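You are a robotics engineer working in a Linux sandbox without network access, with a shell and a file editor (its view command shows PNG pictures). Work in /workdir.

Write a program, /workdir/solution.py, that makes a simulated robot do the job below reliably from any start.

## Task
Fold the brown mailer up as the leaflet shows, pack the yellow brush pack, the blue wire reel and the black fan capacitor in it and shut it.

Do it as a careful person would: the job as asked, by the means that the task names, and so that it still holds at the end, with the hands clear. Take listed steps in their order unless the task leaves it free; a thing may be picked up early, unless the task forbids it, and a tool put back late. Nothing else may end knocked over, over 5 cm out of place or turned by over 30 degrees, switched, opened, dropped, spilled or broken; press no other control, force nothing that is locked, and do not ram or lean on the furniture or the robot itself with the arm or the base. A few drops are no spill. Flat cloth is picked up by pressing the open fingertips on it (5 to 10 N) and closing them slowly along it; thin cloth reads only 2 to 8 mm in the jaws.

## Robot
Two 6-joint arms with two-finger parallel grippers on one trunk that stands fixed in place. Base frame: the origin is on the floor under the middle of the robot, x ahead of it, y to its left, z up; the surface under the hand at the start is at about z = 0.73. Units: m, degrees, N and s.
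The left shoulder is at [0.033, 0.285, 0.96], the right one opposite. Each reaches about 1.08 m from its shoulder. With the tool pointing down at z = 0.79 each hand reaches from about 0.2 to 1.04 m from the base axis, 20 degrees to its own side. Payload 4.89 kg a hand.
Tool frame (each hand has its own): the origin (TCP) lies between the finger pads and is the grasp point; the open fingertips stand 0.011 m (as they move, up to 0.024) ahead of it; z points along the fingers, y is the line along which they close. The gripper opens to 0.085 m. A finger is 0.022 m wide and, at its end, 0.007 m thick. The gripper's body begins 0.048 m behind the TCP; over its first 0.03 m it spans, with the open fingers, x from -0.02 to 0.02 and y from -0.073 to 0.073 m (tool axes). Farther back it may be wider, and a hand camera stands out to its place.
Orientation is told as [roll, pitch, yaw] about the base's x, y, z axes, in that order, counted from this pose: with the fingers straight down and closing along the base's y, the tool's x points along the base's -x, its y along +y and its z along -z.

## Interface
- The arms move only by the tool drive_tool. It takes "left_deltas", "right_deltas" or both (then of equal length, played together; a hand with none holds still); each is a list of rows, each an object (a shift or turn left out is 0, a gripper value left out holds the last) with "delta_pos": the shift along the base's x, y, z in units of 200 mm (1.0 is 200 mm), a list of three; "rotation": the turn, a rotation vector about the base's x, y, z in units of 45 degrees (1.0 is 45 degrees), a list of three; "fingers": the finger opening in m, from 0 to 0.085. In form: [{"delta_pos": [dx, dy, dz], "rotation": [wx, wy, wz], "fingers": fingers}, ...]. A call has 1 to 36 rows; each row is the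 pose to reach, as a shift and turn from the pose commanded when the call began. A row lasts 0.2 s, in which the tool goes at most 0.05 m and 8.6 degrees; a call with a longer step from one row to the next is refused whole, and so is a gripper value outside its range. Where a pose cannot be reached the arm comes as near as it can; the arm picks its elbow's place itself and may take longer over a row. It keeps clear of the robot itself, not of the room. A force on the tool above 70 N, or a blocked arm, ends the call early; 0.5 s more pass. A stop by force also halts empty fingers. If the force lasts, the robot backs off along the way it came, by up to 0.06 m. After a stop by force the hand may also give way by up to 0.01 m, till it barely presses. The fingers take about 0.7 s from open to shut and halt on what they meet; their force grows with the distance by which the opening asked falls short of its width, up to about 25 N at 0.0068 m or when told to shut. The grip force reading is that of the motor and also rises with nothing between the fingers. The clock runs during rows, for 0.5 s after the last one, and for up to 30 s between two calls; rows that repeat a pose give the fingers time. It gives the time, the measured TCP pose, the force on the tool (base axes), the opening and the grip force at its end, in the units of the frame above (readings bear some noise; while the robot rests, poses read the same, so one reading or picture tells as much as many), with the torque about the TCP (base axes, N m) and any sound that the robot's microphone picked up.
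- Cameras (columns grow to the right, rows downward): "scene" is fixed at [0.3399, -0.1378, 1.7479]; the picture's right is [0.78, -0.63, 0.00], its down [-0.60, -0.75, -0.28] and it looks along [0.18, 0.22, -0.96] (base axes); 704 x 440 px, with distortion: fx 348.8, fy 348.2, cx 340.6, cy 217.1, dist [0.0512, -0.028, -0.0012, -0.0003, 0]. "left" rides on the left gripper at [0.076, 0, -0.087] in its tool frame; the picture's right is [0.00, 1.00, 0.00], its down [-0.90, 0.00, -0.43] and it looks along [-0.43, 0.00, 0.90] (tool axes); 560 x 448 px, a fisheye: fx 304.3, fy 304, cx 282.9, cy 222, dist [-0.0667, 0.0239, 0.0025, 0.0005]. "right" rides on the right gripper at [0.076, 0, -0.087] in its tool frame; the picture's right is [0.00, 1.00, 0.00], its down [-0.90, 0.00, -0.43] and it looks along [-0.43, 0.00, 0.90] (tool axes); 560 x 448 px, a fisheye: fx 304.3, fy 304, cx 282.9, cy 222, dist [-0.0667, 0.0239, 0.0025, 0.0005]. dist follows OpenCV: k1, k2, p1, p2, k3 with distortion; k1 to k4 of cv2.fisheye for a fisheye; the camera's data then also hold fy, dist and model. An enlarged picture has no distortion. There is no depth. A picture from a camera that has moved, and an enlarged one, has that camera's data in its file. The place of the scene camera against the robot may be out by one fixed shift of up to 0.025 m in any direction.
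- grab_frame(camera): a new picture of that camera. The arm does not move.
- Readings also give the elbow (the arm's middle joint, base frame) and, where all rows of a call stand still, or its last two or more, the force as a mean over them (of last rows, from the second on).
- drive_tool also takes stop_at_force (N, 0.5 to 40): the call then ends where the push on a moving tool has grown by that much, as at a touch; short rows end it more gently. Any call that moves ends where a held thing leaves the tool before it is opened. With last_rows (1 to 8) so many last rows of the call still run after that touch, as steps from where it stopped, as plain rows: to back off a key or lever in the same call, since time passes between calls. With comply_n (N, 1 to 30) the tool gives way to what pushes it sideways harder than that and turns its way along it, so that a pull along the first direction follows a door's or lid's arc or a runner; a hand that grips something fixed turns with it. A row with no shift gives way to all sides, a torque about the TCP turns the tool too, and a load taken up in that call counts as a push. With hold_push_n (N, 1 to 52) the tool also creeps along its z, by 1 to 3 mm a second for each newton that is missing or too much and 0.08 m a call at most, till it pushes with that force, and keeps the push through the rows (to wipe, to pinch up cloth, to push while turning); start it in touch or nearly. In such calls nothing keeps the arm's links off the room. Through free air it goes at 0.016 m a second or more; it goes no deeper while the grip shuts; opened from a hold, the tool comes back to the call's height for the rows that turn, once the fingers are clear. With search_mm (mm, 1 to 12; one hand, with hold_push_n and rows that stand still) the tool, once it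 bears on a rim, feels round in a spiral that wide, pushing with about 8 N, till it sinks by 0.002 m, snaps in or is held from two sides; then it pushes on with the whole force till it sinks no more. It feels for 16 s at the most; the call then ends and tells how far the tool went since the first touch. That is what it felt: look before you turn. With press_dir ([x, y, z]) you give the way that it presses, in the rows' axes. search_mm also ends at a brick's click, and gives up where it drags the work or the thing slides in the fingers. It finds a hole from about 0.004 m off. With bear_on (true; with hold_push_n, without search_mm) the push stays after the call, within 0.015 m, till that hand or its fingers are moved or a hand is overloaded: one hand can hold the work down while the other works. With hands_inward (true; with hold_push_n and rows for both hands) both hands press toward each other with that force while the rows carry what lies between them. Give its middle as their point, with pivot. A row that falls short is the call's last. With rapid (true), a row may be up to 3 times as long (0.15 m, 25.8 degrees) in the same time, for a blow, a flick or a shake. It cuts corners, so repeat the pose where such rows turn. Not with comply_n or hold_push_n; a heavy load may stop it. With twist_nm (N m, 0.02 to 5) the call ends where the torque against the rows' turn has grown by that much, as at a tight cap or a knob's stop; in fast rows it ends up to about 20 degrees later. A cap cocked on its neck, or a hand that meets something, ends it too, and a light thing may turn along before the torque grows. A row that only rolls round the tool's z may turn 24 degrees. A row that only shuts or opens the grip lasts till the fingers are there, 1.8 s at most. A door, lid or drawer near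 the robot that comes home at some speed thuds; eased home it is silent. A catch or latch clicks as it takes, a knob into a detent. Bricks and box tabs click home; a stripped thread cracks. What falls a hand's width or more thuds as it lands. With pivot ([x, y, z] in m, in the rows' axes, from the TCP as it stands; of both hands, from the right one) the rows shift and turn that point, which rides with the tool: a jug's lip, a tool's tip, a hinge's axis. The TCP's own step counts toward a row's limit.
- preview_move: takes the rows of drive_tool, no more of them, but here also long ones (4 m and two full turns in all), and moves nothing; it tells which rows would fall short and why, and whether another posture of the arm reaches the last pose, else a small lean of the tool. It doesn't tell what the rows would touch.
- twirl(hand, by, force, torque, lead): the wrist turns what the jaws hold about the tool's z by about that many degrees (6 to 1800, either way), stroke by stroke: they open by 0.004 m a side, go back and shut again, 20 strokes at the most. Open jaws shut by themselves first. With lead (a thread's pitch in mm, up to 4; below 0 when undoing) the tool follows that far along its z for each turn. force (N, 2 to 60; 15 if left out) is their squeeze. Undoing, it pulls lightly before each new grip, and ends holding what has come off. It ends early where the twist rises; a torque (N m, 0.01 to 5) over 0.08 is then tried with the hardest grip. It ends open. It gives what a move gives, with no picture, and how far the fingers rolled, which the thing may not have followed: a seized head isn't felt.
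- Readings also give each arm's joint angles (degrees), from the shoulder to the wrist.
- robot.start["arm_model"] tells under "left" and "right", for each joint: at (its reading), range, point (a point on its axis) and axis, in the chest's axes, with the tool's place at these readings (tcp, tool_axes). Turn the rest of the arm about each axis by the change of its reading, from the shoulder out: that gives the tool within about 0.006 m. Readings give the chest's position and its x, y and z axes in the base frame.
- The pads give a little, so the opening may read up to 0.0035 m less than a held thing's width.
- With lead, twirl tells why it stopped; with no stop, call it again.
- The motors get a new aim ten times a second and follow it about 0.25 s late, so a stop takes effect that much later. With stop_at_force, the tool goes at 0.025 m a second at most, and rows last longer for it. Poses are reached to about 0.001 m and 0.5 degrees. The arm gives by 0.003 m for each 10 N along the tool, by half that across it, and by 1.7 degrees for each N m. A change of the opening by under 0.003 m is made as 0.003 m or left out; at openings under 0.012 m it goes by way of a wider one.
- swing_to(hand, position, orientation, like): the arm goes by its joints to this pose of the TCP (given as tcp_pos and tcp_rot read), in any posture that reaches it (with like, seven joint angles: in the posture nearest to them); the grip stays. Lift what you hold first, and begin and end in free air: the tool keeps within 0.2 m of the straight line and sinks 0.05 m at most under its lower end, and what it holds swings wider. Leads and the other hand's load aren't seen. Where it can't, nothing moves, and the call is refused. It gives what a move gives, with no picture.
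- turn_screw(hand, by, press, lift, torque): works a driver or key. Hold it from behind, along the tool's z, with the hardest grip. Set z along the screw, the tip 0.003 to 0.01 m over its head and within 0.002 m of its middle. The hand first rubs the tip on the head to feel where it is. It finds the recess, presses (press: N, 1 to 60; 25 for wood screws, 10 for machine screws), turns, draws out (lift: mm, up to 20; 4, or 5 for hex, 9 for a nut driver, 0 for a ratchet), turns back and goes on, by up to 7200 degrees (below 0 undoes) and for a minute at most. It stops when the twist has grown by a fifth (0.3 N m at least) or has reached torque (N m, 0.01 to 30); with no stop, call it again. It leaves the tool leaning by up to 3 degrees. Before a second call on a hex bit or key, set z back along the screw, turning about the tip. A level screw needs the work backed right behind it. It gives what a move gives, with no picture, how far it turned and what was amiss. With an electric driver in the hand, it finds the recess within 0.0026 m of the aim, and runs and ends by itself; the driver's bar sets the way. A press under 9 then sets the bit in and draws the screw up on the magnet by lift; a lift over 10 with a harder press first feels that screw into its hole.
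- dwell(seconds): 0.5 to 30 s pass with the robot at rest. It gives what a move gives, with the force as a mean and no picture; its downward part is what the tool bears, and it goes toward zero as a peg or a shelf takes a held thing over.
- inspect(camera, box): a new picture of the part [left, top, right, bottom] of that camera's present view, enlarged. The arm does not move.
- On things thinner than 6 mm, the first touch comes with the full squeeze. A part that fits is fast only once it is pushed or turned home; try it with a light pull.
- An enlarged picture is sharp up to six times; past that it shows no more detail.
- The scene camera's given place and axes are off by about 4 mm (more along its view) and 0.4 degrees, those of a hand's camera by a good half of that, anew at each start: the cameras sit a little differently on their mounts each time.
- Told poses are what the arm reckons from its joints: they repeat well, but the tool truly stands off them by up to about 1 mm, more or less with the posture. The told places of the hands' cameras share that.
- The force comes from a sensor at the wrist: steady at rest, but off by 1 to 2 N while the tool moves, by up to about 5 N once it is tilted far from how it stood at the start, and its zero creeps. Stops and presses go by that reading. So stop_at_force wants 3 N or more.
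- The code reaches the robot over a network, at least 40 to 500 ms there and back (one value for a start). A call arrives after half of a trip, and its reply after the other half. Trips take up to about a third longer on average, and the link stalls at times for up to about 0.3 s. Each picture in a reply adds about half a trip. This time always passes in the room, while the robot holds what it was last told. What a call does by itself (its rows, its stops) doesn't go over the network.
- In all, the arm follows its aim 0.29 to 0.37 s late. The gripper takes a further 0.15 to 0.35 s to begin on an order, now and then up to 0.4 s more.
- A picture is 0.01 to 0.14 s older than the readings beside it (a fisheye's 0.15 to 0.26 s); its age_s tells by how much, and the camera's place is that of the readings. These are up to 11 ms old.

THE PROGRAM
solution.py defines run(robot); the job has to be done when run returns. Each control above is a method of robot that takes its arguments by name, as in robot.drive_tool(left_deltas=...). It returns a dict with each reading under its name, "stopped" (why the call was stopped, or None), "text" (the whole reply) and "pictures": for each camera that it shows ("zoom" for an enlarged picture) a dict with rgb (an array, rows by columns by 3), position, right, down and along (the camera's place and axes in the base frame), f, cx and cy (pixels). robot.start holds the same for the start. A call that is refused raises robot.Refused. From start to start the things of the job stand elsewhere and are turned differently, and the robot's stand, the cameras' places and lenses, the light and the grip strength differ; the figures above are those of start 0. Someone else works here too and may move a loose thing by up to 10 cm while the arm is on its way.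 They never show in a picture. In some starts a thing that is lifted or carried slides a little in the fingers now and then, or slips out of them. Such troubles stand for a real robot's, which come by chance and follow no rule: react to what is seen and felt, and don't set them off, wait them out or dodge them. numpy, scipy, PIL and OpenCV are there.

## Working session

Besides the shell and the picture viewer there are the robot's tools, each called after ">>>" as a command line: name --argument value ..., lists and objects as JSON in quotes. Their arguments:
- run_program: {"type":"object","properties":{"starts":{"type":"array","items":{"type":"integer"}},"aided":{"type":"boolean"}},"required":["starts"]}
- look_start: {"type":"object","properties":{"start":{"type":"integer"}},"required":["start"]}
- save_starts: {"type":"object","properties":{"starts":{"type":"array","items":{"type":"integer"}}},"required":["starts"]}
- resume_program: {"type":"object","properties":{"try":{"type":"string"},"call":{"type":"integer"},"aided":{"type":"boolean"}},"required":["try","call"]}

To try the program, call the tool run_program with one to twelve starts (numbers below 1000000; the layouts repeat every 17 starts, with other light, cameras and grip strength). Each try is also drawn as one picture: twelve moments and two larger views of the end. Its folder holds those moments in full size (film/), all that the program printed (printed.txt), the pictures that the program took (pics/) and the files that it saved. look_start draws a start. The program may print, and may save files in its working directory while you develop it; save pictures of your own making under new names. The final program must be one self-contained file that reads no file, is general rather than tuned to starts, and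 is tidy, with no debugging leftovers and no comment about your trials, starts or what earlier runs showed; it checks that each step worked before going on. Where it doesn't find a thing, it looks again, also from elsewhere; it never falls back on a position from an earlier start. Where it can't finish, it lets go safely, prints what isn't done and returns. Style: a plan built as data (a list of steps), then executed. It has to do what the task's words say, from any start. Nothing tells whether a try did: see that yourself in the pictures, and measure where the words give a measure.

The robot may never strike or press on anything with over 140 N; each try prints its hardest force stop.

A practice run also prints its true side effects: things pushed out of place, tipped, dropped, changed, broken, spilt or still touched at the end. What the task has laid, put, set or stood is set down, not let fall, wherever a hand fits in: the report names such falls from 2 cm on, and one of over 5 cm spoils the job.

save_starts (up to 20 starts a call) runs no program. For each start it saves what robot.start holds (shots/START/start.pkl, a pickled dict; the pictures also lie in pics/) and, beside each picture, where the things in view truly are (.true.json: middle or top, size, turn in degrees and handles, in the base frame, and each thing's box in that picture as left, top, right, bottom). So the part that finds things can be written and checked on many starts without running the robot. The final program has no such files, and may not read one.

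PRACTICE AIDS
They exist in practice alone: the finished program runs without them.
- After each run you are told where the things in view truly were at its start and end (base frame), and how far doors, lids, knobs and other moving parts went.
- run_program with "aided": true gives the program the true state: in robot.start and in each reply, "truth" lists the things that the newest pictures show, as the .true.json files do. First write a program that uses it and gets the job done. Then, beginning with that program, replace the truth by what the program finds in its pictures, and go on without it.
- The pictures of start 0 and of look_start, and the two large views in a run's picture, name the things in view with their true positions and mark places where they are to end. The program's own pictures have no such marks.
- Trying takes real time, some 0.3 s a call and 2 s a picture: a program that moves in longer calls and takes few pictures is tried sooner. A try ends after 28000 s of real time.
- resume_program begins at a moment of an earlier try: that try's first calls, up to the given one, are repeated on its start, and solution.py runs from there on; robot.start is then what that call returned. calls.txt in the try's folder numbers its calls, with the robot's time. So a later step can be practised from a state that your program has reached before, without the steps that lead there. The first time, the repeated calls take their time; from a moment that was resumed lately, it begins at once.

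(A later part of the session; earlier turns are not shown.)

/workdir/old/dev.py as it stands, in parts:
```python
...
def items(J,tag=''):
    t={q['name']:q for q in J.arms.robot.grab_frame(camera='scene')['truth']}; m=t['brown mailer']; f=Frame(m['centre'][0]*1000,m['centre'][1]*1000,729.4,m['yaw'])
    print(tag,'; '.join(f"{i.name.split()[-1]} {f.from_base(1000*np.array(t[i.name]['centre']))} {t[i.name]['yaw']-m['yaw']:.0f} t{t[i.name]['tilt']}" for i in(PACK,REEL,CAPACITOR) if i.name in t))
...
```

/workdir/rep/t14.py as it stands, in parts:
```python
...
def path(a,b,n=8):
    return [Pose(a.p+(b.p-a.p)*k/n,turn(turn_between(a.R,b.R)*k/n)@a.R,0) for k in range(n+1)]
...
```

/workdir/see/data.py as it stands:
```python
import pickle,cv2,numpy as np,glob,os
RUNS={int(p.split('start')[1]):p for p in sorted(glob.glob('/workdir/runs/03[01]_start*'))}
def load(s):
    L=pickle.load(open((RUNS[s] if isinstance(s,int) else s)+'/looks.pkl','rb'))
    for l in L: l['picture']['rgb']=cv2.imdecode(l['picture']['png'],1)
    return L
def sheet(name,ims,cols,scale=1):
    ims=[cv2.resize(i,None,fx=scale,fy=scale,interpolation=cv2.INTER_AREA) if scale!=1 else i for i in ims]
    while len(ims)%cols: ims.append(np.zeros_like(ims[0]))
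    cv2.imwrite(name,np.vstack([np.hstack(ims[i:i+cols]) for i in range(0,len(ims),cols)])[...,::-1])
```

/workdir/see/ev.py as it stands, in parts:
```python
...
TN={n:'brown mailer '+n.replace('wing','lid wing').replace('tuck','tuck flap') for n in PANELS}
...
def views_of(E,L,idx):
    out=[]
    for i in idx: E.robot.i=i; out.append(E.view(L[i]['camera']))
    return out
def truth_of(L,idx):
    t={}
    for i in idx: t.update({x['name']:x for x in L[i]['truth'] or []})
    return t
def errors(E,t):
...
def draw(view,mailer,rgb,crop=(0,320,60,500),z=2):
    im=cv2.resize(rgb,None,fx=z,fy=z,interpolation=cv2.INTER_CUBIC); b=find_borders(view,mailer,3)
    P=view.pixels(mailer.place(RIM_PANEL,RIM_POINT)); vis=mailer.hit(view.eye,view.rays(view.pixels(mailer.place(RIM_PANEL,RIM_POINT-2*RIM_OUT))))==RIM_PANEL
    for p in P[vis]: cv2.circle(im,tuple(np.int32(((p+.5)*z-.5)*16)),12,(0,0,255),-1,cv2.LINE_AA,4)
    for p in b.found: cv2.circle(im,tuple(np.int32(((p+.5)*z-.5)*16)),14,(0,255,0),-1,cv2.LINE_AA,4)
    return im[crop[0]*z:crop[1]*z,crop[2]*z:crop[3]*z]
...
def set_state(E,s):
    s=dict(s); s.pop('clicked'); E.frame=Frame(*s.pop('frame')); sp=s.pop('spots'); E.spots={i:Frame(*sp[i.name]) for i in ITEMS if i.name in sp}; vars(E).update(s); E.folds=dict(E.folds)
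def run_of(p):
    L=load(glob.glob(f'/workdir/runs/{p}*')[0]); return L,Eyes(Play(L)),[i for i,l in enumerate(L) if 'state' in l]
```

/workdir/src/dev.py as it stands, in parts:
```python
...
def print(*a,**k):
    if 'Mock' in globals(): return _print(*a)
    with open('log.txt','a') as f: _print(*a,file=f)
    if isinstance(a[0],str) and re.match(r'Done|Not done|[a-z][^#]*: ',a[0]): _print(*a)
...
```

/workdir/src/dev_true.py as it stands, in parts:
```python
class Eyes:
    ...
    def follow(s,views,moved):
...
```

```bash
cd /workdir && sed -n 1,330p src/c_job.py
```

```text
# ---------------------------------------------------------------------------------------------
# The work of the hands. Poses are in the mailer's frame and written for its right side. Card
# springs back, so each fold is bent well past its final angle and held there for a moment.
# ---------------------------------------------------------------------------------------------

SET_TIME = 5.0              # seconds that a crease is held over-bent
BEHIND_EDGE = 81.0          # from the table's edge to the blank's middle while it is folded
NEAR_ENOUGH = 12, 60, 5     # how far it may stray from there, in x, y and yaw
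CLOSING_RANGE = 500, 610    # the distances from the robot at which the arms best reach the lid
FLOOR_HALF_WIDTH = 82.0      # the part of the box's floor that the lid's wings stay clear of
LOOKING = tool((125, -110, 375), 60, (23, -20))
ASIDE = tool((300, -50, 330))
SURVEY = [tool((300, -70, 380)), tool((150, 40, 330), 110, (12, 0)), LOOKING]
HAND_CORNERS = np.array([(x, s * y, z) for s in (-1, 1) for x, y, z in (
    (0, 50, 10), (0, 70, -30), (19, 73, -70), (-19, 73, -70), (-52, 16, -90), (40, 20, -120),
    (65, 18, -82), (80, 18, -100), (95, 18, -82), (95, 18, -118), (0, 40, -170), (40, 0, -170))], float)


class Job:
    def __init__(self, robot):
        self.arms, self.eyes = Arms(robot), Eyes(robot)
        self.views, self.clicked = [], set()

    @property
    def frame(self):
        return self.eyes.frame

    def placed(self, poses, side):
        return [self.frame.place(mirrored(pose, side)) for pose in poses]

    def work(self, side, poses, **options):
        """Moves the hand that works on this side."""
        self.arms.play({side: self.placed(poses, side)}, **options)

    def assist(self, side, poses, **options):
        """Moves the other hand."""
        self.arms.play({-side: self.placed(poses, side)}, **options)

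    def both(self, side, worker, helper, **options):
        self.arms.play({side: self.placed(worker, side), -side: self.placed(helper, side)}, **options)

    def here(self, hand, side=None):
        aim = self.arms.aim[hand]
        return mirrored(Pose(self.frame.from_base(aim.p), self.frame.R.T @ aim.R, aim.w), side or hand)

    # Looking ---------------------------------------------------------------------------------

    def view_from(self, pose, shift=(0, 0)):
        """Takes the hands to a pose and its mirror image; gives what their cameras see there."""
        facing, paths = Frame(*self.frame.moved(*shift).origin, FACING), {}
        for hand in HAND:
            aim = self.arms.aim[hand]
            rise = max(0.0, self.frame.origin[2] + 150 - fingertips(aim)[2])
            paths[hand] = [shifted(aim, rise * UP)] + [facing.place(mirrored(pose, hand))] * 3
        self.arms.move(paths)
        return [self.eyes.view(name) for name in HAND.values()]

    def look(self, worked):
        """Finds the mailer anew; worked gives the likely angles of the creases that were just folded."""
        for pose in LOOKING, shifted(LOOKING, (20, 50, 60)), SURVEY[1]:
            self.views = self.view_from(pose)
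            if self.eyes.follow(self.views, worked):
                return
        raise Trouble('the mailer is not to be seen')

    def let_go(self):
        """Puts down what is carried and frees the fingers; a hand that holds the mailer down goes last."""
        carrying, self.arms.carrying = self.arms.carrying, False
        for hand in sorted(HAND, key=lambda hand: self.arms.force(hand)[2]):
            height = fingertips(self.arms.pose(hand))[2] - self.frame.origin[2]
            if carrying and self.arms.grip(hand, 0) > 10:
                self.arms.lower(hand, height - 4)
            if self.arms.opening(hand) > self.arms.aim[hand].w + 1.5:
                self.arms.grip(hand, min(85.0, self.arms.opening(hand) + 20))
            if height < 280:
                self.arms.move({hand: [shifted(self.arms.aim[hand], -90 * self.arms.aim[hand].R[:, 2])]}, step=15)

    # Getting ready ---------------------------------------------------------------------------

    def find_blank(self):
        shifts = (0, 0), (130, 0), (0, 150), (0, -150)
        if not any(self.eyes.find_blank(self.view_from(LOOKING, shift)) for shift in shifts):
            raise Trouble('the blank is not to be seen')

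    def touch_blank(self, force):
        """Sets the shut fingers of both hands on the side flaps."""
        tips = tool((135, 0, 9), 90)
        self.both(RIGHT, [shifted(tips, 60 * UP)] + [tips] * 3, [mirrored(p, LEFT) for p in [shifted(tips, 60 * UP)] + [tips] * 3])
        for hand in HAND:
            self.arms.press(hand, force, 6)

    def survey(self):
        """Feels the table's height, trues the hand cameras on the blank, and finds the rest."""
        before = self.frame
        self.touch_blank(5)
        heights = [fingertips(self.arms.pose(hand))[2] - CARD for hand in HAND]
        log(self, f'table {heights}')
        self.eyes.frame = Frame(*before.origin[:2], np.mean(heights), before.yaw)
        views = [view for pose in SURVEY for view in self.view_from(pose)]
        if not self.eyes.find_blank(views):
            raise Trouble('the blank is not to be seen')
        if np.ptp(heights) > 2.2 or np.linalg.norm(self.frame.origin - before.origin) > 25:
            raise Trouble('the blank did not lie under both hands')
        self.eyes.find_edge(views)
        for item in ITEMS:
            self.eyes.find_item(item, views)

    def way_to_edge(self):
        """The way, as rows of x, y and yaw, that best keeps the blank off the things to be packed."""
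        start, t = vec(*self.frame.origin[:2], self.frame.yaw), np.linspace(0, 1, 13)[:, None]
        things = [spot.to_base(outline_of(item)) for item, spot in self.eyes.spots.items()]

        def crowding(x, y, yaw):
            room = min((blank_distance(Frame(x, y, 0, yaw).from_base(points)).min() for points in things), default=99)
            return max(0.0, 16 - room)

        def way(y, bend):
            shift = vec(self.eyes.edge(y) + BEHIND_EDGE, y, self.eyes.edge_yaw) - start
            return start + shift * (2 * t * (1 - t) * bend + t * t)

        def cost(rows):
            return 2 * crowding(*rows[-1]) + np.mean([crowding(*row) for row in rows]) + 0.1 * abs(rows[-1, 1])

        y = min(range(-100, 101, 5), key=lambda y: cost(way(y, 0.5)))
        bends = itertools.product((0.5, 0.0, 1.0), repeat=3)
        return min((way(y, vec(*bend)) for bend in bends), key=cost)

    def bring_to_edge(self, slack=(4, 8, 1.5)):
        """Slides the blank square to the table's edge, so that the front wall overhangs it."""
        for stroke in range(16):
            way = self.way_to_edge()
            way -= way[0]
            if np.all(np.abs(way[-1]) < slack):
                return
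            self.touch_blank(12)
            tips = {hand: self.here(hand, RIGHT) for hand in HAND}
            travel = np.hypot(*way[-1, :2]) + np.radians(abs(way[-1, 2])) * 135
            share, lead = min(1.0, 140 / travel), 1.2 if stroke == 0 else 1.6       # the blank lags behind the fingers
            rows = np.array([[ramp(t, np.linspace(0, 1, len(way)), column) for column in way.T] for t in span(0, share, 12 / travel)])
            frames = [self.frame.moved(dx, dy, 0, turned) for dx, dy, turned in lead * np.vstack([rows, rows[-1]])]
            self.arms.play({hand: [frame.place(tips[hand]) for frame in frames]
                            + [frames[-1].place(shifted(tips[hand], z * UP)) for z in (5, 15, 60)] for hand in HAND})
            self.eyes.frame = self.frame.moved(*0.8 * rows[-1, :2], 0, 0.8 * rows[-1, 2])
            self.look({})
            log(self, f'dragged {way[-1]}')
        raise Trouble('the blank would not slide to the edge')

    def overhang(self):
        """The v of the table's edge."""
        return self.eyes.edge(self.frame.origin[1]) - self.frame.origin[0]

    # Walls and ears --------------------------------------------------------------------------

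    def raise_back_wall(self):
        """Tips the blank over the edge, slips a finger under the lid's end and swings it over."""
        self.bring_to_edge(NEAR_ENOUGH)
        edge = self.overhang()

        def on_front_wall(a, up=0.0):
            lever = 118 + edge
            return tool((-20, edge - lever * cos(a), CARD - lever * sin(a) + up), 0, (0, 0), 85, (-9.5, 0, 0))

        def under_lid(a, u=68, up=0.0):
            out = vec(0, sin(a), -cos(a))
            lean = ramp(a, [7, 50, 90, 130], [62, 55, 35, 25]), ramp(a, [20, 60, 90, 115], [0, 16, 12, 0])
            at = vec(u, 64 + 222 * cos(a), 1.5 + 222 * sin(a) + up) + 1.5 * out
            return touching(at, out, ramp(a, [7, 90], [-90, 0]), lean)

        self.both(RIGHT, [under_lid(7.5, 150, 70), under_lid(7.5, 150)], [on_front_wall(0, 60), on_front_wall(0, 5)])
        self.assist(RIGHT, [on_front_wall(a, -1.2) for a in [*span(0, 20, 4), 20]])
        log(self, 'seesaw')
        self.work(RIGHT, [under_lid(7.5)], step=25)
        on_base = tool((-30, 5, 18), 0, (0, 0), 85)
        self.assist(RIGHT, [on_front_wall(a) for a in span(20, 0, 3)] + [on_front_wall(0, 25), shifted(on_base, 12 * UP)] + [on_base] * 3)
        self.arms.bear_down(LEFT, 25, 15)
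        self.work(RIGHT, [under_lid(a) for a in [*span(7.5, 70, 6), 70, 70, *span(70, 18, 8)]])
        log(self, 'creased')
        on_flap = tool((-172, -8, 11), -90, (-25, 0), 85)
        self.assist(RIGHT, [shifted(self.here(LEFT, RIGHT), 30 * UP), shifted(on_flap, 25 * UP)] + [on_flap] * 3)
        self.arms.bear_down(LEFT, 22, 6)
        self.work(RIGHT, [under_lid(a) for a in span(18, 149, 7)])
        log(self, 'back wall over')
        self.arms.wait(SET_TIME)
        self.work(RIGHT, [under_lid(a) for a in span(149, 75, 8)] + [under_lid(75, 150), under_lid(75, 220, 60)])

    def raise_front_wall(self):
        """Reaches under the overhanging front wall and swings it over the base."""
        def under(a, r):
            w = ramp(a, [40, 110], [85, 30])
            at = vec(76, -64 - r * cos(a) - 1.5 * sin(a), 1.5 + r * sin(a) - 1.5 * cos(a))
            return tool(at, 90, (0, -ramp(a, [50, 90], [35, 28])), w, (0, w / 2, 0))

        first = self.eyes.folds['front wall'] - 25
        if first < 0:
            self.bring_to_edge(NEAR_ENOUGH)
            first, way = -22, [tool((120, -80, 140), 90, (0, -15), 85), under(25, 105), under(-18, 92), under(-22, 64)]
        else:
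            way = [shifted(under(first, 63), (0, -25, z)) for z in (120, 40, 0)]
        on_base = tool((-75, 26, 9), 0, (0, -5), 85)
        self.both(RIGHT, way, [tool((-90, -30, 150), 0, (0, -5), 85), tool((-75, 0, 80), 0, (0, -5), 85)] + [on_base] * 3)
        self.arms.bear_down(LEFT, 35, 6)
        self.work(RIGHT, [under(a, ramp(a, [20, 80], [63, 56])) for a in span(first, 152, 9)])
        log(self, 'front wall over')
        self.arms.wait(2 * SET_TIME)
        log(self, 'held')
        self.work(RIGHT, [under(a, 58) for a in span(152, 75, 12)] + [shifted(under(75, 58), (u, 0, 90)) for u in (0, 90)])
        self.assist(RIGHT, [shifted(self.here(LEFT, RIGHT), by) for by in ((0, -20, 90), (-60, -30, 150))])

    def turn_ears(self, side):
        def back(a):
            along, out = vec(cos(a), -sin(a), 0), vec(sin(a), cos(a), 0)
            lean = ramp(a, [0, 70, 110, 150], [36, 38, 25, 5]), ramp(a, [0, 40, 100, 150], [32, 22, -17, -30])
            return touching(vec(99.8, 66.5, ramp(a, [100, 150], [20, 15])) + 47 * along + 1.5 * out, out, 90, lean)

        def front(a):
            along, out = vec(cos(a), sin(a), 0), vec(sin(a), -cos(a), 0)
            lean = ramp(a, [0, 60, 110, 150], [0, 33, 30, 10]), ramp(a, [-35, 20, 110, 150], [-4, -10, 0, 14])
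            return touching(vec(99.8, -65.5, ramp(a, [100, 150], [20, 15])) + 43 * along + 1.5 * out, out, 0, lean)

        other_ears_in = self.eyes.folds[f'{HAND[-side]} back ear'] > 45
        on_flap = tool((-152, -8, 9), -90, (0, 0), 85) if other_ears_in else tool((-150, -12, 9), 0, (0, 0), 85)
        self.both(side, [tool((250, -20, 140), 45, (15, 0)), shifted(back(-25), (70, -10, 40)), shifted(back(-25), (30, 0, 0)), back(-25)],
                  [shifted(on_flap, (-20, -10, 120))] + [on_flap] * 3)
        self.arms.bear_down(-side, 30, 6)
        self.work(side, [back(a) for a in span(-25, 156, 10)])
        log(self, 'back ear over')
        self.arms.wait(SET_TIME)
        self.work(side, [back(a) for a in span(156, 70, 12)]
                  + [tool((175, 10, 45), 60, (20, 5)), tool((195, -45, 35), 20), shifted(front(-40), (55, 0, 10))])
        self.work(side, [front(a) for a in span(-40, 156, 10)])
        log(self, 'front ear over')
        self.arms.wait(SET_TIME)
        self.work(side, [front(a) for a in span(156, 100, 12)] + [shifted(front(100), (35, -5, 65))])

    def raise_outer_wall(self, side):
        """Tilts the blank by its front wall, slips a finger under the side flap and swings it up."""
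        def pinching(tilt, w=0.0):
            pose, R, pivot = tool((-40, -64, 40), -90, (0, 0), w), turn([-tilt, 0, 0]), vec(0, 64, 0)
            return Pose(pivot + R @ (pose.p - pivot), R @ pose.R, w)

        def under(a):
            r = ramp(a, [8, 60], [128, 122])
            at = 103.3 + r * cos(a) + 1.5 * sin(a), ramp(a, [20, 80], [-40, -5]), 1.5 + r * sin(a)
            return one_finger(at, ramp(a, [15, 90], [50, 30]), ramp(a, [40, 80], [85, 55]))

        def check_pinch():
            if not 1.0 < self.arms.opening(-side) < 8:
                raise Trouble('the front wall is not in the fingers')

        self.both(side, [one_finger((275, -40, 130), 50), one_finger((275, -40, 17), 50)],
                  [shifted(pinching(0, 50), (0, -10, 90)), shifted(pinching(0, 50), (0, -5, 0))])
        self.assist(side, [pinching(0)] * 6)
        check_pinch()
        self.assist(side, [pinching(tilt) for tilt in span(0, 20, 4)])
        log(self, 'tilted ' + where(self, -side))
        check_pinch()
        self.work(side, [under(7)], step=25)
        self.assist(side, [pinching(tilt) for tilt in [*span(20, 0, 4), 0, 0]])
        self.arms.press(-side, 12, 0)
        self.work(side, [under(a) for a in span(7, 97, 6)])
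        log(self, 'outer wall up')
        self.work(side, [under(a) for a in span(90, 40, 8)] + [one_finger((250, -20, 90), 50), one_finger((260, -20, 160), 40)])
        self.assist(side, [pinching(0)] + [pinching(0, 40)] * 4 + [shifted(pinching(0, 40), 90 * UP)])

    def hold_back_wall(self, side):
        """The other hand draws the back wall upright by the top edge of its own side's ear."""
        def on_ear(d, up):
            at = vec(-100, 64 + 69.2 * sin(d) - 26 * cos(d), 1.5 + 69.2 * cos(d) + 26 * sin(d) + up)
            return touching(at, UP, -90, (0, -30))

        leaning = max(4.5, 90 - self.eyes.folds['back wall'])
        self.assist(side, [shifted(on_ear(leaning, 80), (0, -40, 0)), on_ear(leaning, 25)] + [on_ear(leaning, 4)] * 3)
        rest = self.arms.force(-side)
        sunk = self.arms.press(-side, 4.5, 4, rest, stiffness=2.0) - 4
        self.assist(side, [on_ear(d, -sunk - 1.5 * (leaning - d) / leaning) for d in span(leaning, 4.5, 4)])
        self.arms.press(-side, 12, 0, rest)
        log(self, f'back wall held {leaning:.0f} {sunk:.1f}')

    def grip_wall(self, side):
        """Takes a finished side wall between the fingers."""
        astride = tool((100, 0, 20), 0, (0, -8), 10)._replace(w=36)
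        self.work(side, [shifted(astride, (0, -12, 95))] * 3 + [astride])
        if not 6 < self.arms.grip(side, 0) < 14:
            raise Trouble('the side wall is not in the fingers')

    def ease_lid_back(self, side):
        """Sets the lid leaning back a little, so that its wing is out of the inner wall's way."""
        def on_lid(a):
            out = vec(0, -cos(a), sin(a))
            return touching(vec(55, 64 + 105 * sin(a), 74.6 + 105 * cos(a)) + 1.5 * out, out, 0, (22, -30))

        self.work(side, [shifted(on_lid(-25), (60, -20, 20)), on_lid(-25)])
        self.work(side, [on_lid(15)] * 8, step=15)
        log(self, 'lid eased')
        self.work(side, [on_lid(-25)], step=25)

    def press_wall_top(self, side):
        on_top = tool((98.5, -10, 82))
        self.work(side, [shifted(on_top, 30 * UP)] * 2 + [on_top] * 3)
        rest = self.arms.force(side)
        self.arms.press(side, 8, 6, rest)
        self.arms.press(side, 28, 0, rest)
        log(self, 'seated ' + where(self, side))
        self.work(side, [shifted(self.here(side), 30 * UP)])

    def squeeze_wall(self, side):
        """Closes the fingers on the double wall's foot, which brings the tabs over their slots."""
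        self.work(side, [one_finger((105.5, 0, z), ramp(z, [10, 39], [0, 15]), ramp(z, [10, 39], [38, 29])) for z in span(39, 10, 6)])
        shut = one_finger((105, 0, 10), 0, 10)._replace(w=0)
        for _ in range(3):
            self.work(side, [one_finger((105, 0, 10), 0, w) for w in (30, 30, 24, 24, 18, 18, 12, 12)] + [shut] * 3)
            log(self, 'squeezed ' + where(self, side))
            if 6 < self.arms.opening(side) < 11:
                return
        raise Trouble('the inner wall does not come down')

    def latch_wall(self, side):
        """Eases the grip, and if the tabs do not click in by themselves, presses the wall's top with the palm."""
        def astride(z, w, lean=-16):
            return tool((100, 0, z), 0, (0, lean), w)

        self.work(side, [astride(10, 14, 0)] * 4 + [astride(16, 14)] * 4)
        for force in 20, 35, 50:
            if 'click' not in self.arms.heard:
                self.arms.grip(side, 0)
                self.arms.press(side, force, 4)
                log(self, f'palm {force} ' + where(self, side))
                self.work(side, [astride(16, 14)] * 5)
```

```bash
cd /workdir && sed -n 330,640p src/c_job.py; cat src/dev.py; cat ex/v1.py; cat see/ev.py
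```

```text
                self.work(side, [astride(16, 14)] * 5)
        if 'click' in self.arms.heard:
            self.clicked.add(side)
        log(self, 'latched')
        loose = 30 if side in self.clicked else 55
        self.work(side, [astride(16, loose)] * 5 + [astride(105, loose)])

    def way_to_stand_wall(self, side):
        """Pushes the outer wall up against the ears, with the inner wall lying over the box."""
        def upper_finger(at, w):
            return tool(at, 0, (48, 0), w, (0, w / 2, 0))

        def pushing(a, g):
            top = vec(103.3 + 74 * cos(a), 0, 1.5 + 74 * sin(a))
            at = top + 38 * vec(cos(a + g), 0, sin(a + g)) + 3 * vec(sin(a + g), 0, -cos(a + g))
            return upper_finger(at, ramp(a, [55, 75], [20, 58]))

        resting = self.eyes.folds[f'{HAND[side]} outer wall']
        if self.eyes.folds[f'{HAND[side]} inner wall'] < 18:
            below_end = upper_finger((119 + 154 * cos(resting), 0, 154 * sin(resting) - 28), 20)
            way = [shifted(below_end, (35, -10, 130)), shifted(below_end, (25, 0, 25)), below_end, below_end]
            way += [pushing(a, ramp(a, [45, 90], [15, 40])) for a in span(resting + 14, 90, 7)]
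            return way + [pushing(90, g) for g in span(40, 85, 8)]
        way = [one_finger((u, 0, z), 48, 80) for u, z in ((270, 150), (250, 32), (150, 26), (125, 36), (108, 40))]
        return way + [pushing(90, 85)] * 2

    def roll_inner_wall(self, side):
        """Stands the outer wall against the ears and rolls the inner wall down till it clicks."""
        def rolling(g):
            half = (180 - g) / 2
            return one_finger((104.8, 0, 40 - 4 * sin(half)), half, 72 * sin(half) + 9.6 * cos(half))

        def push(poses, step=45.0):
            self.work(side, poses, step=step)
            if not (self.arms.opening(-side) > 6 if gripping else (self.arms.force(-side) - idle)[2] > 3):
                raise Trouble('the box got away from the holding hand')

        way, gripping, idle = self.way_to_stand_wall(side), -side in self.clicked, self.arms.force(-side)
        self.work(side, way[:1])
        if gripping:
            self.grip_wall(-side)
            self.ease_lid_back(side)
            self.work(side, way[:1])
        else:
            self.hold_back_wall(side)
        self.arms.heard = ''
        push(way[1:-6], 18)
        push(way[-6:], 18)
        log(self, 'pushed')
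        rest = self.arms.force(side)
        for first, last in (90, 120), (120, 150):
            push([rolling(g) for g in [*span(first, last, 6), last]])
            log(self, 'rolled')
            if (self.arms.force(side) - rest)[2] > 18:
                self.work(side, [rolling(g) for g in span(last, 90, 10)])
                raise Trouble('the inner wall jams')
        self.squeeze_wall(side)
        self.latch_wall(side)
        if gripping:
            self.arms.grip(-side, 30)
        self.assist(side, [shifted(self.here(-side, side), (0, -12, 90)), tool((-230, -40, 220))])
        if side in self.clicked:
            self.press_wall_top(side)

    def check_tabs(self, side):
        if side not in self.clicked:
            raise Trouble('the tabs did not click into their slots')
        self.eyes.lock([f'{HAND[side]} {panel}' for panel in ('front ear', 'back ear', 'outer wall', 'inner wall')])
        if len(self.clicked) == 2:
            self.eyes.lock(['front wall', 'back wall'])

    def slide_box(self, side, goal):
        """Takes the box by a side wall and slides it to another frame."""
        self.grip_wall(side)
        self.arms.play({side: [goal.place(self.here(side, RIGHT))] * 2}, step=12, swing=2)
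        self.eyes.frame = goal
        self.arms.grip(side, 30)

    def slide_back(self):
        x = self.frame.origin[0]
        self.slide_box(LEFT, self.frame.moved(max(0.0, np.clip(x + 40, *CLOSING_RANGE) - x), turned=FACING - self.frame.yaw))

    # Packing ---------------------------------------------------------------------------------

    @staticmethod
    def holding(item, u, v, z, w):
        """The hand round an item whose foot is at u, v, z; it leans away from the open lid."""
        return tool((u, v + 1, z + 4.5), 0, (0, -12), item.width)._replace(w=w)

    def room(self, item, grasp):
        """How far the hand stays from the box when it takes an item."""
        pose = grasp.place(self.holding(item, 0, 0, 0, 0))
        points = self.frame.from_base(pose.p + HAND_CORNERS @ pose.R.T)
        return min(np.linalg.norm(points - np.clip(points, low, high), axis=1).min() for low, high in BOX_BOUNDS)

    def grasp_frame(self, item, former):
        """Of the ways to take an item, one that keeps the hand off the box and the wrist easy."""
        def merit(grasp):
            twist = abs(grasp.yaw - FACING)
            return min(self.room(item, grasp), 25) - 0.08 * twist - 100 * (twist > 150) - 0.03 * abs(grasp.yaw - former.yaw)

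        spot = self.eyes.spots[item]
        turns = FACING + np.arange(0, 360, 30) if item.round else spot.yaw + vec(0, 180)
        return max((Frame(*spot.origin, nearest_turn(yaw)) for yaw in turns), key=merit)

    def seek(self, item, views):
        """Finds an item in these views, or else from other places."""
        elsewhere = [(pose, shift) for shift in ((0, 0), (60, 180), (60, -180)) for pose in SURVEY]
        while not self.eyes.find_item(item, views):
            if not elsewhere:
                raise Trouble(f'the {item.name} is not to be seen')
            views = self.view_from(*elsewhere.pop(0))

    def hover(self, item):
        """Brings a hand over an item for a close look; gives that hand and the frame to take it in."""
        closer = self.frame
        for _ in range(6):
            grasp = self.grasp_frame(item, closer)
            side = RIGHT if self.frame.from_base(grasp.origin)[0] > 0 else LEFT
            if self.room(item, grasp) < 6:
                self.slide_box(-side, self.frame.moved(dy=50 * side))
                self.look({})
                self.seek(item, self.views)
                continue
            above = grasp.place(self.holding(item, 0, 0, 100, 0))
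            rise = max(0.0, self.arms.aim[side].p[2] - above.p[2] - 60)
            self.arms.play({side: [shifted(above, rise * UP)] + [above] * 3, -side: self.placed([ASIDE], -side)})
            self.seek(item, [self.eyes.view(HAND[side])])
            closer = self.grasp_frame(item, grasp)
            changes = closer.origin - grasp.origin, self.arms.aim[side].p - above.p, closer.yaw - grasp.yaw
            if max(map(np.linalg.norm, changes)) < 32:
                return side, closer
        raise Trouble(f'the place of the {item.name} is unclear')

    def pick(self, item):
        """Takes an item off the table; gives the hand that holds it."""
        side, grasp = self.hover(item)
        wide = min(85.0, item.width + 30)
        self.arms.play({side: [grasp.place(self.holding(item, 0, 0, z, wide)) for z in [100] * 3 + [item.height + 4] * 3]})
        if self.arms.lower(side, item.height + 4) > 4:
            raise Trouble(f'the fingers came down on the {item.name}')
        if abs(self.arms.grip(side, 0) - item.width) > 5:
            raise Trouble(f'the {item.name} is not in the fingers')
        log(self, 'gripped ' + where(self, side))
        return side

    def put_in(self, item):
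        """Sets an item down in the box, and leaves the hand just over it."""
        side = self.pick(item)
        u, v = self.place_for(item)
        self.arms.carrying = True
        self.eyes.lifted.add(item)
        lifted = shifted(self.here(side, RIGHT), 100 * UP)
        wide_of_lid = side * max(290.0, abs(lifted.p[0]))
        way = [lifted, shifted(lifted, (wide_of_lid - lifted.p[0], 0, 0)), self.holding(item, wide_of_lid, -10, 100, 0)]
        way += [self.holding(item, u, v, 100, 0)] + [self.holding(item, u, v, 30, 0)] * 3
        self.arms.play({side: self.placed(way, RIGHT)}, step=30)
        if abs(self.arms.opening(side) - item.width) > 8:
            raise Trouble(f'the {item.name} slipped out of the fingers')
        self.arms.lower(side, 29)
        log(self, 'set down ' + where(self, side))
        self.arms.carrying = False
        self.arms.grip(side, item.width + 8)
        self.eyes.spots[item] = Frame(*self.frame.to_base((u, v, 0)), self.frame.yaw)
        self.arms.play({side: self.placed([self.holding(item, u, v, 32, item.width + 8)], RIGHT)}, step=15)
        return side

    def in_mailer(self, item):
        """An item's outline in the mailer's frame."""
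        return self.frame.from_base(self.eyes.spots[item].to_base(outline_of(item)))

    def berth(self, item):
        """The side of the box for an item: the first keeps to the side that it is on."""
        first = RIGHT if self.in_mailer(ITEMS[0])[:, 0].mean() > 0 else LEFT
        return first if item == ITEMS[0] else -first

    def place_for(self, item):
        """Where to set an item down: on the floor or, if an earlier one is in the way, flat on that."""
        place = vec(self.berth(item), 1) * item.set_down
        for earlier in ITEMS[:ITEMS.index(item)]:
            middle = self.in_mailer(earlier)[:, :2].mean(axis=0)
            if np.linalg.norm(middle - place) < 48:
                return np.clip(middle, (-28, -20), (28, 22))
        return place

    def push_aside(self, item, side):
        """Makes room for the next item with the shut fingers."""
        def beside(pushed, z):
            tip = way * (np.clip(near - 14.5, -36, 36) + pushed), np.clip(outline[:, 1].mean(), -20, 22), z
            return self.frame.place(tool(tip, 0, (0, -12)))

        way, outline = self.berth(item), self.in_mailer(item)
        near, far = np.quantile(way * outline[:, 0], (0, 1))
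        travel = FLOOR_HALF_WIDTH - far
        if travel > 8:
            self.arms.play({side: [beside(0, 42)] * 4 + [beside(-4, 42)] * 2})
            if self.arms.lower(side, 34.5) < 4:
                self.arms.play({side: [beside(pushed, 7.5) for pushed in [*span(0, travel, 6), travel]]
                                + [beside(travel - 4, z) for z in (9, 42)]}, step=15)

    def pack(self, item):
        if self.is_packed(item):
            side = self.nearer_side()
            self.both(side, [tool((0, -20, z), 0, (0, -12)) for z in (200, 110)], [mirrored(ASIDE, LEFT)])
        else:
            side = self.put_in(item)
        if item != ITEMS[-1]:
            self.push_aside(item, side)
        self.work(side, [shifted(self.here(side), (0, -15, 110))], step=25)

    def is_packed(self, item):
        self.seek(item, self.views)
        return self.eyes.in_box(self.eyes.spots[item].to_base(outline_of(item)))

    def check_packed(self, item):
        if not self.is_packed(item):
            raise Trouble(f'the {item.name} is not in the box')

    # The lid ---------------------------------------------------------------------------------

    def hold_side_wall(self, side):
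        """One fingertip on the top of this side's wall, clear of where the lid comes down."""
        on_top = tool((101.5, -6, 76), 0, (42, 0), 85, (0, 42.5, 0))
        self.work(side, [shifted(on_top, (50, -25, 80)), shifted(on_top, (5, 0, 15))] + [shifted(on_top, 4 * UP)] * 3)
        self.arms.bear_down(side, 36, 4)

    def leave_side_wall(self, side):
        self.work(side, [shifted(self.here(side), by) for by in ((0, 0, 14), (20, 0, 30), (60, -25, 80))])

    def lid_lean(self):
        """How far the open lid leans over the box."""
        return self.eyes.folds['back wall'] + self.eyes.folds['lid'] - 90

    def fold_wing(self, side):
        def behind(a):
            along, out = vec(cos(a), -sin(a), 0), vec(sin(a), cos(a), 0)
            lid_gives = ramp(a, [-30, 0, 40, 90, 130, 160], [0, 0, -12, -4, 10, 17])
            lean = ramp(a, [0, 45, 90, 130, 160], [55, 55, 45, 30, 15]), ramp(a, [0, 45, 90, 130, 160], [12, 0, -15, -32, -38])
            return touching(vec(92.2, 69 - 67 * sin(self.lid_lean()) + lid_gives, 142) + 51 * along + 1.5 * out, out, 0, lean)

        self.work(side, [shifted(behind(-25), (70, -90, 60))])
        self.hold_side_wall(-side)
        self.work(side, [shifted(behind(-25), (40, 0, 0))] + [behind(a) for a in span(-25, 152, 10)])
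        log(self, 'wing over')
        self.arms.wait(SET_TIME)
        self.work(side, [behind(a) for a in span(152, 75, 12)] + [shifted(behind(75), (50, -40, 30))])
        self.leave_side_wall(-side)

    def nearer_side(self):
        return LEFT if self.frame.origin[1] > 0 else RIGHT

    def fold_tuck(self):
        def pinching(a, w=0.0, out=0.0):
            hinge = vec(0, ramp(a, [0, 60], [64 - 124 * sin(lean), 94]), ramp(a, [0, 30, 60], [74.5 + 124 * cos(lean), 198, 195.5]))
            return tool(hinge + (34 + out) * vec(0, -sin(a), cos(a)), 90, (0, -a), w)

        side, lean = self.nearer_side(), self.lid_lean()
        self.work(side, [tool((150, -20, 350), 70, (15, 0), 70)])
        self.hold_side_wall(-side)
        self.work(side, [pinching(0, 70, 60), pinching(0, 70)] + [pinching(0, w) for w in (50, 30, 10, 0, 0, 0)])
        self.work(side, [pinching(a) for a in span(0, 80, 7)])
        log(self, 'tuck over')
        self.work(side, [pinching(a) for a in span(80, 44, 8)] + [pinching(44, 50)] * 4 + [pinching(44, 50, 60)])
        self.leave_side_wall(-side)

    def shut_lid(self):
        """Carries lid and tuck down between the fingers till the tuck is in, then presses it home."""
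        def on_lid(a, r, face=1.5):
            return vec(0, 64, 74.6) + r * vec(0, -cos(a), sin(a)) + face * vec(0, sin(a), cos(a))

        def on_tuck(a, t, r):
            return on_lid(a, 124.3, 0) + r * vec(0, -cos(a - t), sin(a - t)) + 1.5 * vec(0, sin(a - t), cos(a - t))

        def pushing(t):
            w = ramp(t, [55, 80], [80, 56])
            return tool(on_tuck(ramp(t, [45, 70, 90], [upright, 80, 78]), t, 44), 90, (0, 18), w, (0, w / 2, 0))

        def cradling(a):
            t = ramp(a, [55, 78], [112, 90])
            back, front = on_lid(a, ramp(t, [90, 110], [97, 82.3])), on_tuck(a, t, ramp(t, [90, 110], [44, 40]))
            lean = np.degrees(np.arctan2(front[2] - back[2], back[1] - front[1]))
            return tool((back + front) / 2, 90, (0, lean), np.linalg.norm(back - front))

        def pressing(a, w=85.0, lean=12.0):
            return tool(on_lid(a, 82.3), 90, (0, lean), w, (0, -w / 2, 0))

        side, upright = self.nearer_side(), 90 - self.lid_lean()
        self.work(side, [shifted(pushing(35), (70, -50, 80))])
        self.hold_side_wall(-side)
        self.work(side, [shifted(pushing(35), 30 * UP)] + [pushing(t) for t in [*span(35, 90, 5), 90]])
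        self.work(side, [cradling(a) for a in [*span(78, 50, 4), 50, 50, *span(47, 24, 3)]])
        log(self, 'entered')
        entered = cradling(24)
        lean = np.degrees(np.arcsin(-entered.R[1, 2]))
        self.work(side, [pressing(24, ramp(k, [0, 1], [entered.w, 85]), ramp(k, [0, 1], [lean, 12])) for k in span(0, 1, 0.125)])
        self.work(side, [pressing(a) for a in span(24, -1, 3)])
        log(self, 'down')
        self.arms.wait(SET_TIME + 3)
        self.work(side, [shifted(pressing(0), z * UP) for z in (5, 10, 20, 40, 100)])
        self.leave_side_wall(-side)

np.set_printoptions(precision=1, suppress=True, linewidth=200)
SH={'front wall':'F','back wall':'B','lid':'lid','tuck':'tuck','left front ear':'lfe','right front ear':'rfe','left back ear':'lbe','right back ear':'rbe','left outer wall':'lo','left wall top':'lt','left inner wall':'li','right outer wall':'ro','right wall top':'rt','right inner wall':'ri','left wing':'lw','right wing':'rw'}
TRUE_NAME={n:'brown mailer '+n.replace('wing','lid wing').replace('tuck','tuck flap') for n in PANELS}
DEV={'last':{},'heard':0,'looks':[],'truth':[]}
_print=print
def print(*a,**k):
    if 'Mock' in globals(): return _print(*a)
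    with open('log.txt','a') as f: _print(*a,file=f)
    if isinstance(a[0],str) and re.match(r'Done|Not done|[a-z][^#]*: ',a[0]): _print(*a)
class Tap:
    """keeps the newest truth and all texts"""
    def __init__(s,r): s.r=r; s.start=r.start; s.Refused=r.Refused; s.text=''; s.truth={}; s.ever={}; s.n=0; s.clock=0; s.prev=None
    def __getattr__(s,k):
        f=getattr(s.r,k)
        def g(**a):
            o=f(**a)
            if 'limit at' in str(o.get('stopped')): print('   HARD',o['text'].replace('\n',' | '),'\n   BEFORE',getattr(s,'lasttext','').replace('\n',' | '))
            s.lasttext=o['text']; s.text+=o['text']+'\n'; s.n+=1; s.clock=o.get('clock',s.clock)
            if k!='grab_frame' or s.prev!='grab_frame': s.truth={}
            s.prev=k
            s.truth.update({t['name']:t for t in o.get('truth') or []}); s.ever.update(s.truth)
            if k=='grab_frame' and type(s.r).__name__!='Mock':
                p=dict(o['pictures'][a['camera']]); p['png']=cv2.imencode('.png',p.pop('rgb'))[1]
                DEV['looks'].append({'camera':a['camera'],'picture':p,'truth':o.get('truth'),'call':s.n,'clock':s.clock,'tcp':{}})
            return o
        return g
def errors(E,t):
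    m=t.get('brown mailer'); e={}
    if m: e['x'],e['y']=E.frame.origin[:2]-1000*np.array(m['centre'][:2]); e['yaw']=(E.frame.yaw-m['yaw']+180)%360-180
    for c in CREASES:
        if TRUE_NAME[c] in t:
            v=t[TRUE_NAME[c]]['now']
            if 'inner' in c:
                k=TRUE_NAME[c].replace('inner wall','wall top')
                if k not in t: continue
                v=(v+t[k]['now'])/2
            e[SH[c]]=E.folds[c]-v
    return e
def log(job,tag='',*more):
    if isinstance(job,Eyes):
        if tag=='item':
            it,found=more; t=getattr(job.robot,'truth',{}).get(it.name) or getattr(job.robot,'ever',{}).get(it.name); s=''
            if t and found: s=f"err {(job.spots[it].origin-1000*np.array(t['centre']))[:2]} {0 if it.round else (job.spots[it].yaw-t['yaw']+90)%180-90:.0f}"
            print(f"      ~{it.colour} {s}",' '.join(f'{a:.2f}@{f.origin[0]:.0f},{f.origin[1]:.0f}' for a,f in found),flush=True)
            if DEV['looks']: DEV['looks'][-1].setdefault('items',[]).append(it.name)
        else: DEV['seen']=' '.join(f'{x:.2f}' if isinstance(x,float) else str(x) for x in more)
        return
    arms=job.arms
    if tag=='job':
        arms.robot=job.eyes.robot=Tap(arms.robot); return
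    tap=arms.robot; t=tap.truth; m=t.get('brown mailer',{})
    now={v:round(t[TRUE_NAME[k]]['now']) for k,v in SH.items() if TRUE_NAME[k] in t}
    s=' '.join(f'{k}={v}' for k,v in now.items() if abs(v-DEV['last'].get(k,0))>1); DEV['last'].update({k:v for k,v in now.items() if abs(v-DEV['last'].get(k,0))>1})
    F=' '.join(f"{'LR'[h>0]}{np.round(job.frame.R.T@arms.force(h)).astype(int)}" for h in HAND if np.linalg.norm(arms.force(h))>2.5).replace('  ',' ').replace('[ ','[')
    e=[f"{'LR'[h>0]}err{job.frame.R.T@(arms.pose(h).p-arms.aim[h].p)}" for h in HAND if np.linalg.norm(arms.pose(h).p-arms.aim[h].p)>2+0.5*np.linalg.norm(arms.force(h))]
    pos=f"{' '.join(str(int(round(x*1000))) for x in m['centre'][:2])} {m.get('yaw'):.0f}" if m else ''
    it=''
    if tag.startswith(('PACK','SHUT')) and m:
        f=Frame(m['centre'][0]*1000,m['centre'][1]*1000,729.4,m['yaw']); it='; '.join(f"{i.name.split()[-1]} {f.from_base(1000*np.array(t[i.name]['centre'])).round()} {t[i.name]['yaw']-m['yaw']:.0f} t{t[i.name]['tilt']}" for i in ITEMS if i.name in t)
    print(f"{arms.reply['clock']:.0f} #{tap.n} {tag}: {s} | {pos} {F} {it}",*e,flush=True)
    if 'seen' in DEV:
        print('      ~',DEV.pop('seen'),' '.join(f'{k}{v:+.1f}' for k,v in errors(job.eyes,t).items() if abs(v)>(1.4 if k in ('x','y','yaw') else 3.5)) if t else f"{job.frame.origin[:2]} {job.frame.yaw:.1f} "+' '.join(f'{SH[c]}{v:.0f}' for c,v in job.eyes.folds.items() if abs(v)>2))
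        if DEV['looks']: DEV['looks'][-1]['state']=state_of(job)
    extra={l.strip()[:150] for l in tap.text.replace('clock:','\nclock:').split('\n') if l.strip() and not l.startswith(('left_','right_','clock','chest','right joints','left joints','picture','taken','stops so far','left:','right:'))}
    extra={re.sub(r'; the commanded.*','',x) for x in extra}
    if extra: print('    !',' / '.join(extra)[:400])
    tap.text=''
    if type(tap.r).__name__=='Mock': print('      ',tap.r.report()); tap.r.snap(); tap.r.marks.append((tag,len(tap.r.poses)))
    if tag.isupper() and DEV['looks']:
        import pickle; DEV['looks'][-1]['tag']=tag
        pickle.dump(DEV['looks'],open('looks.pkl','wb'))
def where(J,h):
    p=J.arms.pose(h); return f'tip{J.frame.from_base(fingertips(p))} w{p.w:.1f}'
def state_of(job):
    E=job.eyes; fr=lambda f:(*f.origin,f.yaw)
    return dict(frame=fr(E.frame),folds=dict(E.folds),spots={i.name:fr(f) for i,f in E.spots.items()},clicked=set(job.clicked),lifted_names=[i.name for i in E.lifted],**{k:__import__('copy').copy(getattr(E,k,None)) for k in('locked','mounts','card','edge_x','edge_slope','edge_yaw')})
def restore(robot,run,call):
    import pickle; L=[l for l in pickle.load(open(f'/workdir/runs/{run}/looks.pkl','rb')) if 'state' in l and l['call']<=call]; s=dict(L[-1]['state'])
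    job=Job(robot); log(job,'job'); E=job.eyes; job.clicked=s.pop('clicked'); E.frame=Frame(*s.pop('frame')); sp=s.pop('spots'); E.spots={i:Frame(*sp[i.name]) for i in ITEMS if i.name in sp}
    E.lifted={i for i in ITEMS if i.name in s.get('lifted_names',[])}; vars(E).update(s); return job
def go_on(job,first,last=None):
    T=[s.title for s in PLAN]; a=[i for i,t in enumerate(T) if t.startswith(first)][0]; b=[i for i,t in enumerate(T) if t.startswith(last)][0] if last else len(T)
    for step in PLAN[a:b+1]:
        if not carry_out(job,step,DEV.get('attempts',4)): print('Not done: '+step.title); return False
    print('Done.'); return True
DEV['attempts']=3
_co=carry_out
def carry_out(job,step): return _co(job,step,3)
import sys,time; sys.path.insert(0,'/workdir/see')
from data import *
for f in ('a_motion','b_model','b_sight','c_job','d_plan'): exec(compile(open(f'/workdir/src/{f}.py').read(),f,'exec'))
def log(E,tag,*m):
    if tag=='blank': E.agreement=m[0]
    if tag=='follow': E.agreement,E.attempts=m
    if tag=='item': E.found=m[1]
np.set_printoptions(precision=1,suppress=True,linewidth=200)
SH={'front wall':'F','back wall':'B','lid':'lid','tuck':'tuck','left front ear':'lfe','right front ear':'rfe','left back ear':'lbe','right back ear':'rbe','left outer wall':'lo','left inner wall':'li','right outer wall':'ro','right inner wall':'ri','left wing':'lw','right wing':'rw'}
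TN={n:'brown mailer '+n.replace('wing','lid wing').replace('tuck','tuck flap') for n in PANELS}
class Play:
    def __init__(s,L): s.L=L; s.i=0
    def grab_frame(s,camera):
        l=s.L[s.i]; return {'pictures':{camera:l['picture']},**l['tcp']}
def views_of(E,L,idx):
    out=[]
    for i in idx: E.robot.i=i; out.append(E.view(L[i]['camera']))
    return out
def truth_of(L,idx):
    t={}
    for i in idx: t.update({x['name']:x for x in L[i]['truth'] or []})
    return t
def errors(E,t):
    m=t.get('brown mailer'); e={}
    if m: e['x'],e['y']=E.frame.origin[:2]-1000*np.array(m['centre'][:2]); e['yaw']=E.frame.yaw-m['yaw']
    for c in CREASES:
        if TN[c] in t:
            v=t[TN[c]]['now']
            if 'inner' in c:
                k=TN[c].replace('inner wall','wall top')
                if k not in t: continue
                v=(v+t[k]['now'])/2
            e[SH[c]]=E.folds[c]-v
    return e
def draw(view,mailer,rgb,crop=(0,320,60,500),z=2):
    im=cv2.resize(rgb,None,fx=z,fy=z,interpolation=cv2.INTER_CUBIC); b=find_borders(view,mailer,3)
    P=view.pixels(mailer.place(RIM_PANEL,RIM_POINT)); vis=mailer.hit(view.eye,view.rays(view.pixels(mailer.place(RIM_PANEL,RIM_POINT-2*RIM_OUT))))==RIM_PANEL
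    for p in P[vis]: cv2.circle(im,tuple(np.int32(((p+.5)*z-.5)*16)),12,(0,0,255),-1,cv2.LINE_AA,4)
    for p in b.found: cv2.circle(im,tuple(np.int32(((p+.5)*z-.5)*16)),14,(0,255,0),-1,cv2.LINE_AA,4)
    return im[crop[0]*z:crop[1]*z,crop[2]*z:crop[3]*z]
def begin(s):
    L=load(s); E=Eyes(Play(L)); ok=E.find_blank(views_of(E,L,[0,1])); e0=errors(E,truth_of(L,[0,1]))
    V=views_of(E,L,range(4,10)); E.frame=Frame(*E.frame.origin[:2],729.3,E.frame.yaw); E.a0=E.agreement; ok=(ok,E.find_blank(V)); return L,E,V,ok,e0
def set_state(E,s):
    s=dict(s); s.pop('clicked'); E.frame=Frame(*s.pop('frame')); sp=s.pop('spots'); E.spots={i:Frame(*sp[i.name]) for i in ITEMS if i.name in sp}; vars(E).update(s); E.folds=dict(E.folds)
def run_of(p):
    L=load(glob.glob(f'/workdir/runs/{p}*')[0]); return L,Eyes(Play(L)),[i for i,l in enumerate(L) if 'state' in l]
```

```bash
cd /workdir && ls runs | tail -30; cat > see/s5.py <<'EOF'
from ev import *
import os
for p in sorted(os.path.basename(x) for x in glob.glob('/workdir/runs/041_*')):
    L,E,S=run_of(p)
    k=[n for n,i in enumerate(S) if L[i].get('tag')=='RAISE THE FRONT WALL'][0]
    out=[]
    for variant in (0,1):
        set_state(E,L[S[k-1]]['state']); i=S[k]; V=views_of(E,L,[i-1,i])
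        if variant: E.folds.update({'left front ear':-10,'right front ear':-10})
        E.follow(V,{'front wall':87}); e=errors(E,truth_of(L,[i-1,i]))
        out.append(f"{E.agreement:.2f} a{E.attempts} "+' '.join(f'{k}{v:+.0f}' for k,v in e.items() if abs(v)>2.5))
    t=truth_of(L,[i-1,i])
    print(p[:12],' | '.join(out), '   true', [round(t[TN[c]]['now']) for c in ('left front ear','right front ear','left back ear','right back ear') if TN[c] in t],flush=True)
EOF
cd see && time python3 s5.py
```

```text
037_start116
037_start117
038_start117
039_start118
039_start119
039_start120
039_start121
039_start122
039_start123
039_start124
039_start125
039_start126
039_start127
039_start134
040_start120
040_start123
040_start126
040_start127
040_start128
040_start129
040_start130
040_start131
041_start132
041_start133
041_start135
041_start136
041_start137
041_start138
041_start139
041_start140
041_start132 0.94 a0  | 0.94 a0     true [-13, -13, -1, -1]
041_start133 0.56 a2 lfe+7 lw-6 rfe+11 rw-5 | 0.62 a2 lw-6 rw-5    true [-11, -11, -1, -1]
041_start135 0.77 a0 lw-4 rfe+17 | 0.82 a0     true [-13, -13, -1, -1]
041_start136 0.90 a0  | 0.90 a0     true [-13, -13, -1, -1]
041_start137 0.91 a0  | 0.91 a0     true [-11, -11, -1, -1]
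041_start138 0.87 a0 lbe+5 lw-6 rw-5 | 0.89 a0     true [-12, -12, -1, -1]
041_start139 0.91 a0 lw-4 | 0.91 a0 lw-4    true [-13, -13, -1, -1]
041_start140 0.89 a0 tuck+3 rfe+9 | 0.92 a0 tuck+3    true [-13, -13, -1, -1]
real	0m29.234s
user	0m28.997s
sys	0m0.285s
```

```bash
cd /workdir/see && cat > s6.py <<'EOF'
from ev import *
L,E,S=run_of('041_start133')
k=[n for n,i in enumerate(S) if L[i].get('tag')=='RAISE THE FRONT WALL'][0]
set_state(E,L[S[k-1]]['state']); i=S[k]; V=views_of(E,L,[i-1,i])
E.folds.update({'left front ear':-10,'right front ear':-10})
E.follow(V,{'front wall':87}); print(E.agreement)
ims=[draw(v,E.mailer,L[j]['picture']['rgb']) for v,j in zip(V,[i-1,i])]
cv2.imwrite('/tmp/f133.png',np.hstack(ims)[...,::-1])
for s in S:
    if 'tag' in L[s]: print(L[s]['tag'])
EOF
python3 s6.py | head -3; grep -A1 -E '^[0-9]+ #[0-9]+ [A-Z]{3}' /workdir/runs/041_start133/log.txt | grep '~ '
```

```text
0.6225045372050817
FIND THE BLANK
SURVEY THE TABLE
      ~ 0.98 0 y-2.7
      ~ 0.98 0 F+4.0
      ~ 0.99 0 F+3.9
      ~ 0.75 0 
      ~ 0.56 2 lfe+7.2 lw-5.6 rfe+11.2 rw-4.9
      ~ 0.70 0 lfe+7.2 lw-4.5 rw-4.8
      ~ 0.73 0 lw-4.5 rw-4.8
      ~ 0.79 0 lw-4.5 rw-4.8
      ~ 0.79 0 x-1.6 tuck-5.3 lw-4.5 rw-4.8
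      ~ 0.74 0 lw-4.5 rfe+8.6 rw-4.8
      ~ 0.71 0 lw-4.5 rw-4.8
      ~ 0.74 0 x-1.6 lw-4.5 rw-4.8
      ~ 0.73 0 lw-4.5
      ~ 0.74 0 lw-4.5
      ~ 0.72 0 lw-4.5
      ~ 0.69 0 lw-4.5 rw+3.9
      ~ 0.79 0 
      ~ 0.71 0 tuck+7.0 lw+4.0 rw+4.7
      ~ 0.81 0 lid+8.7 lw+4.1 rw+4.7
```

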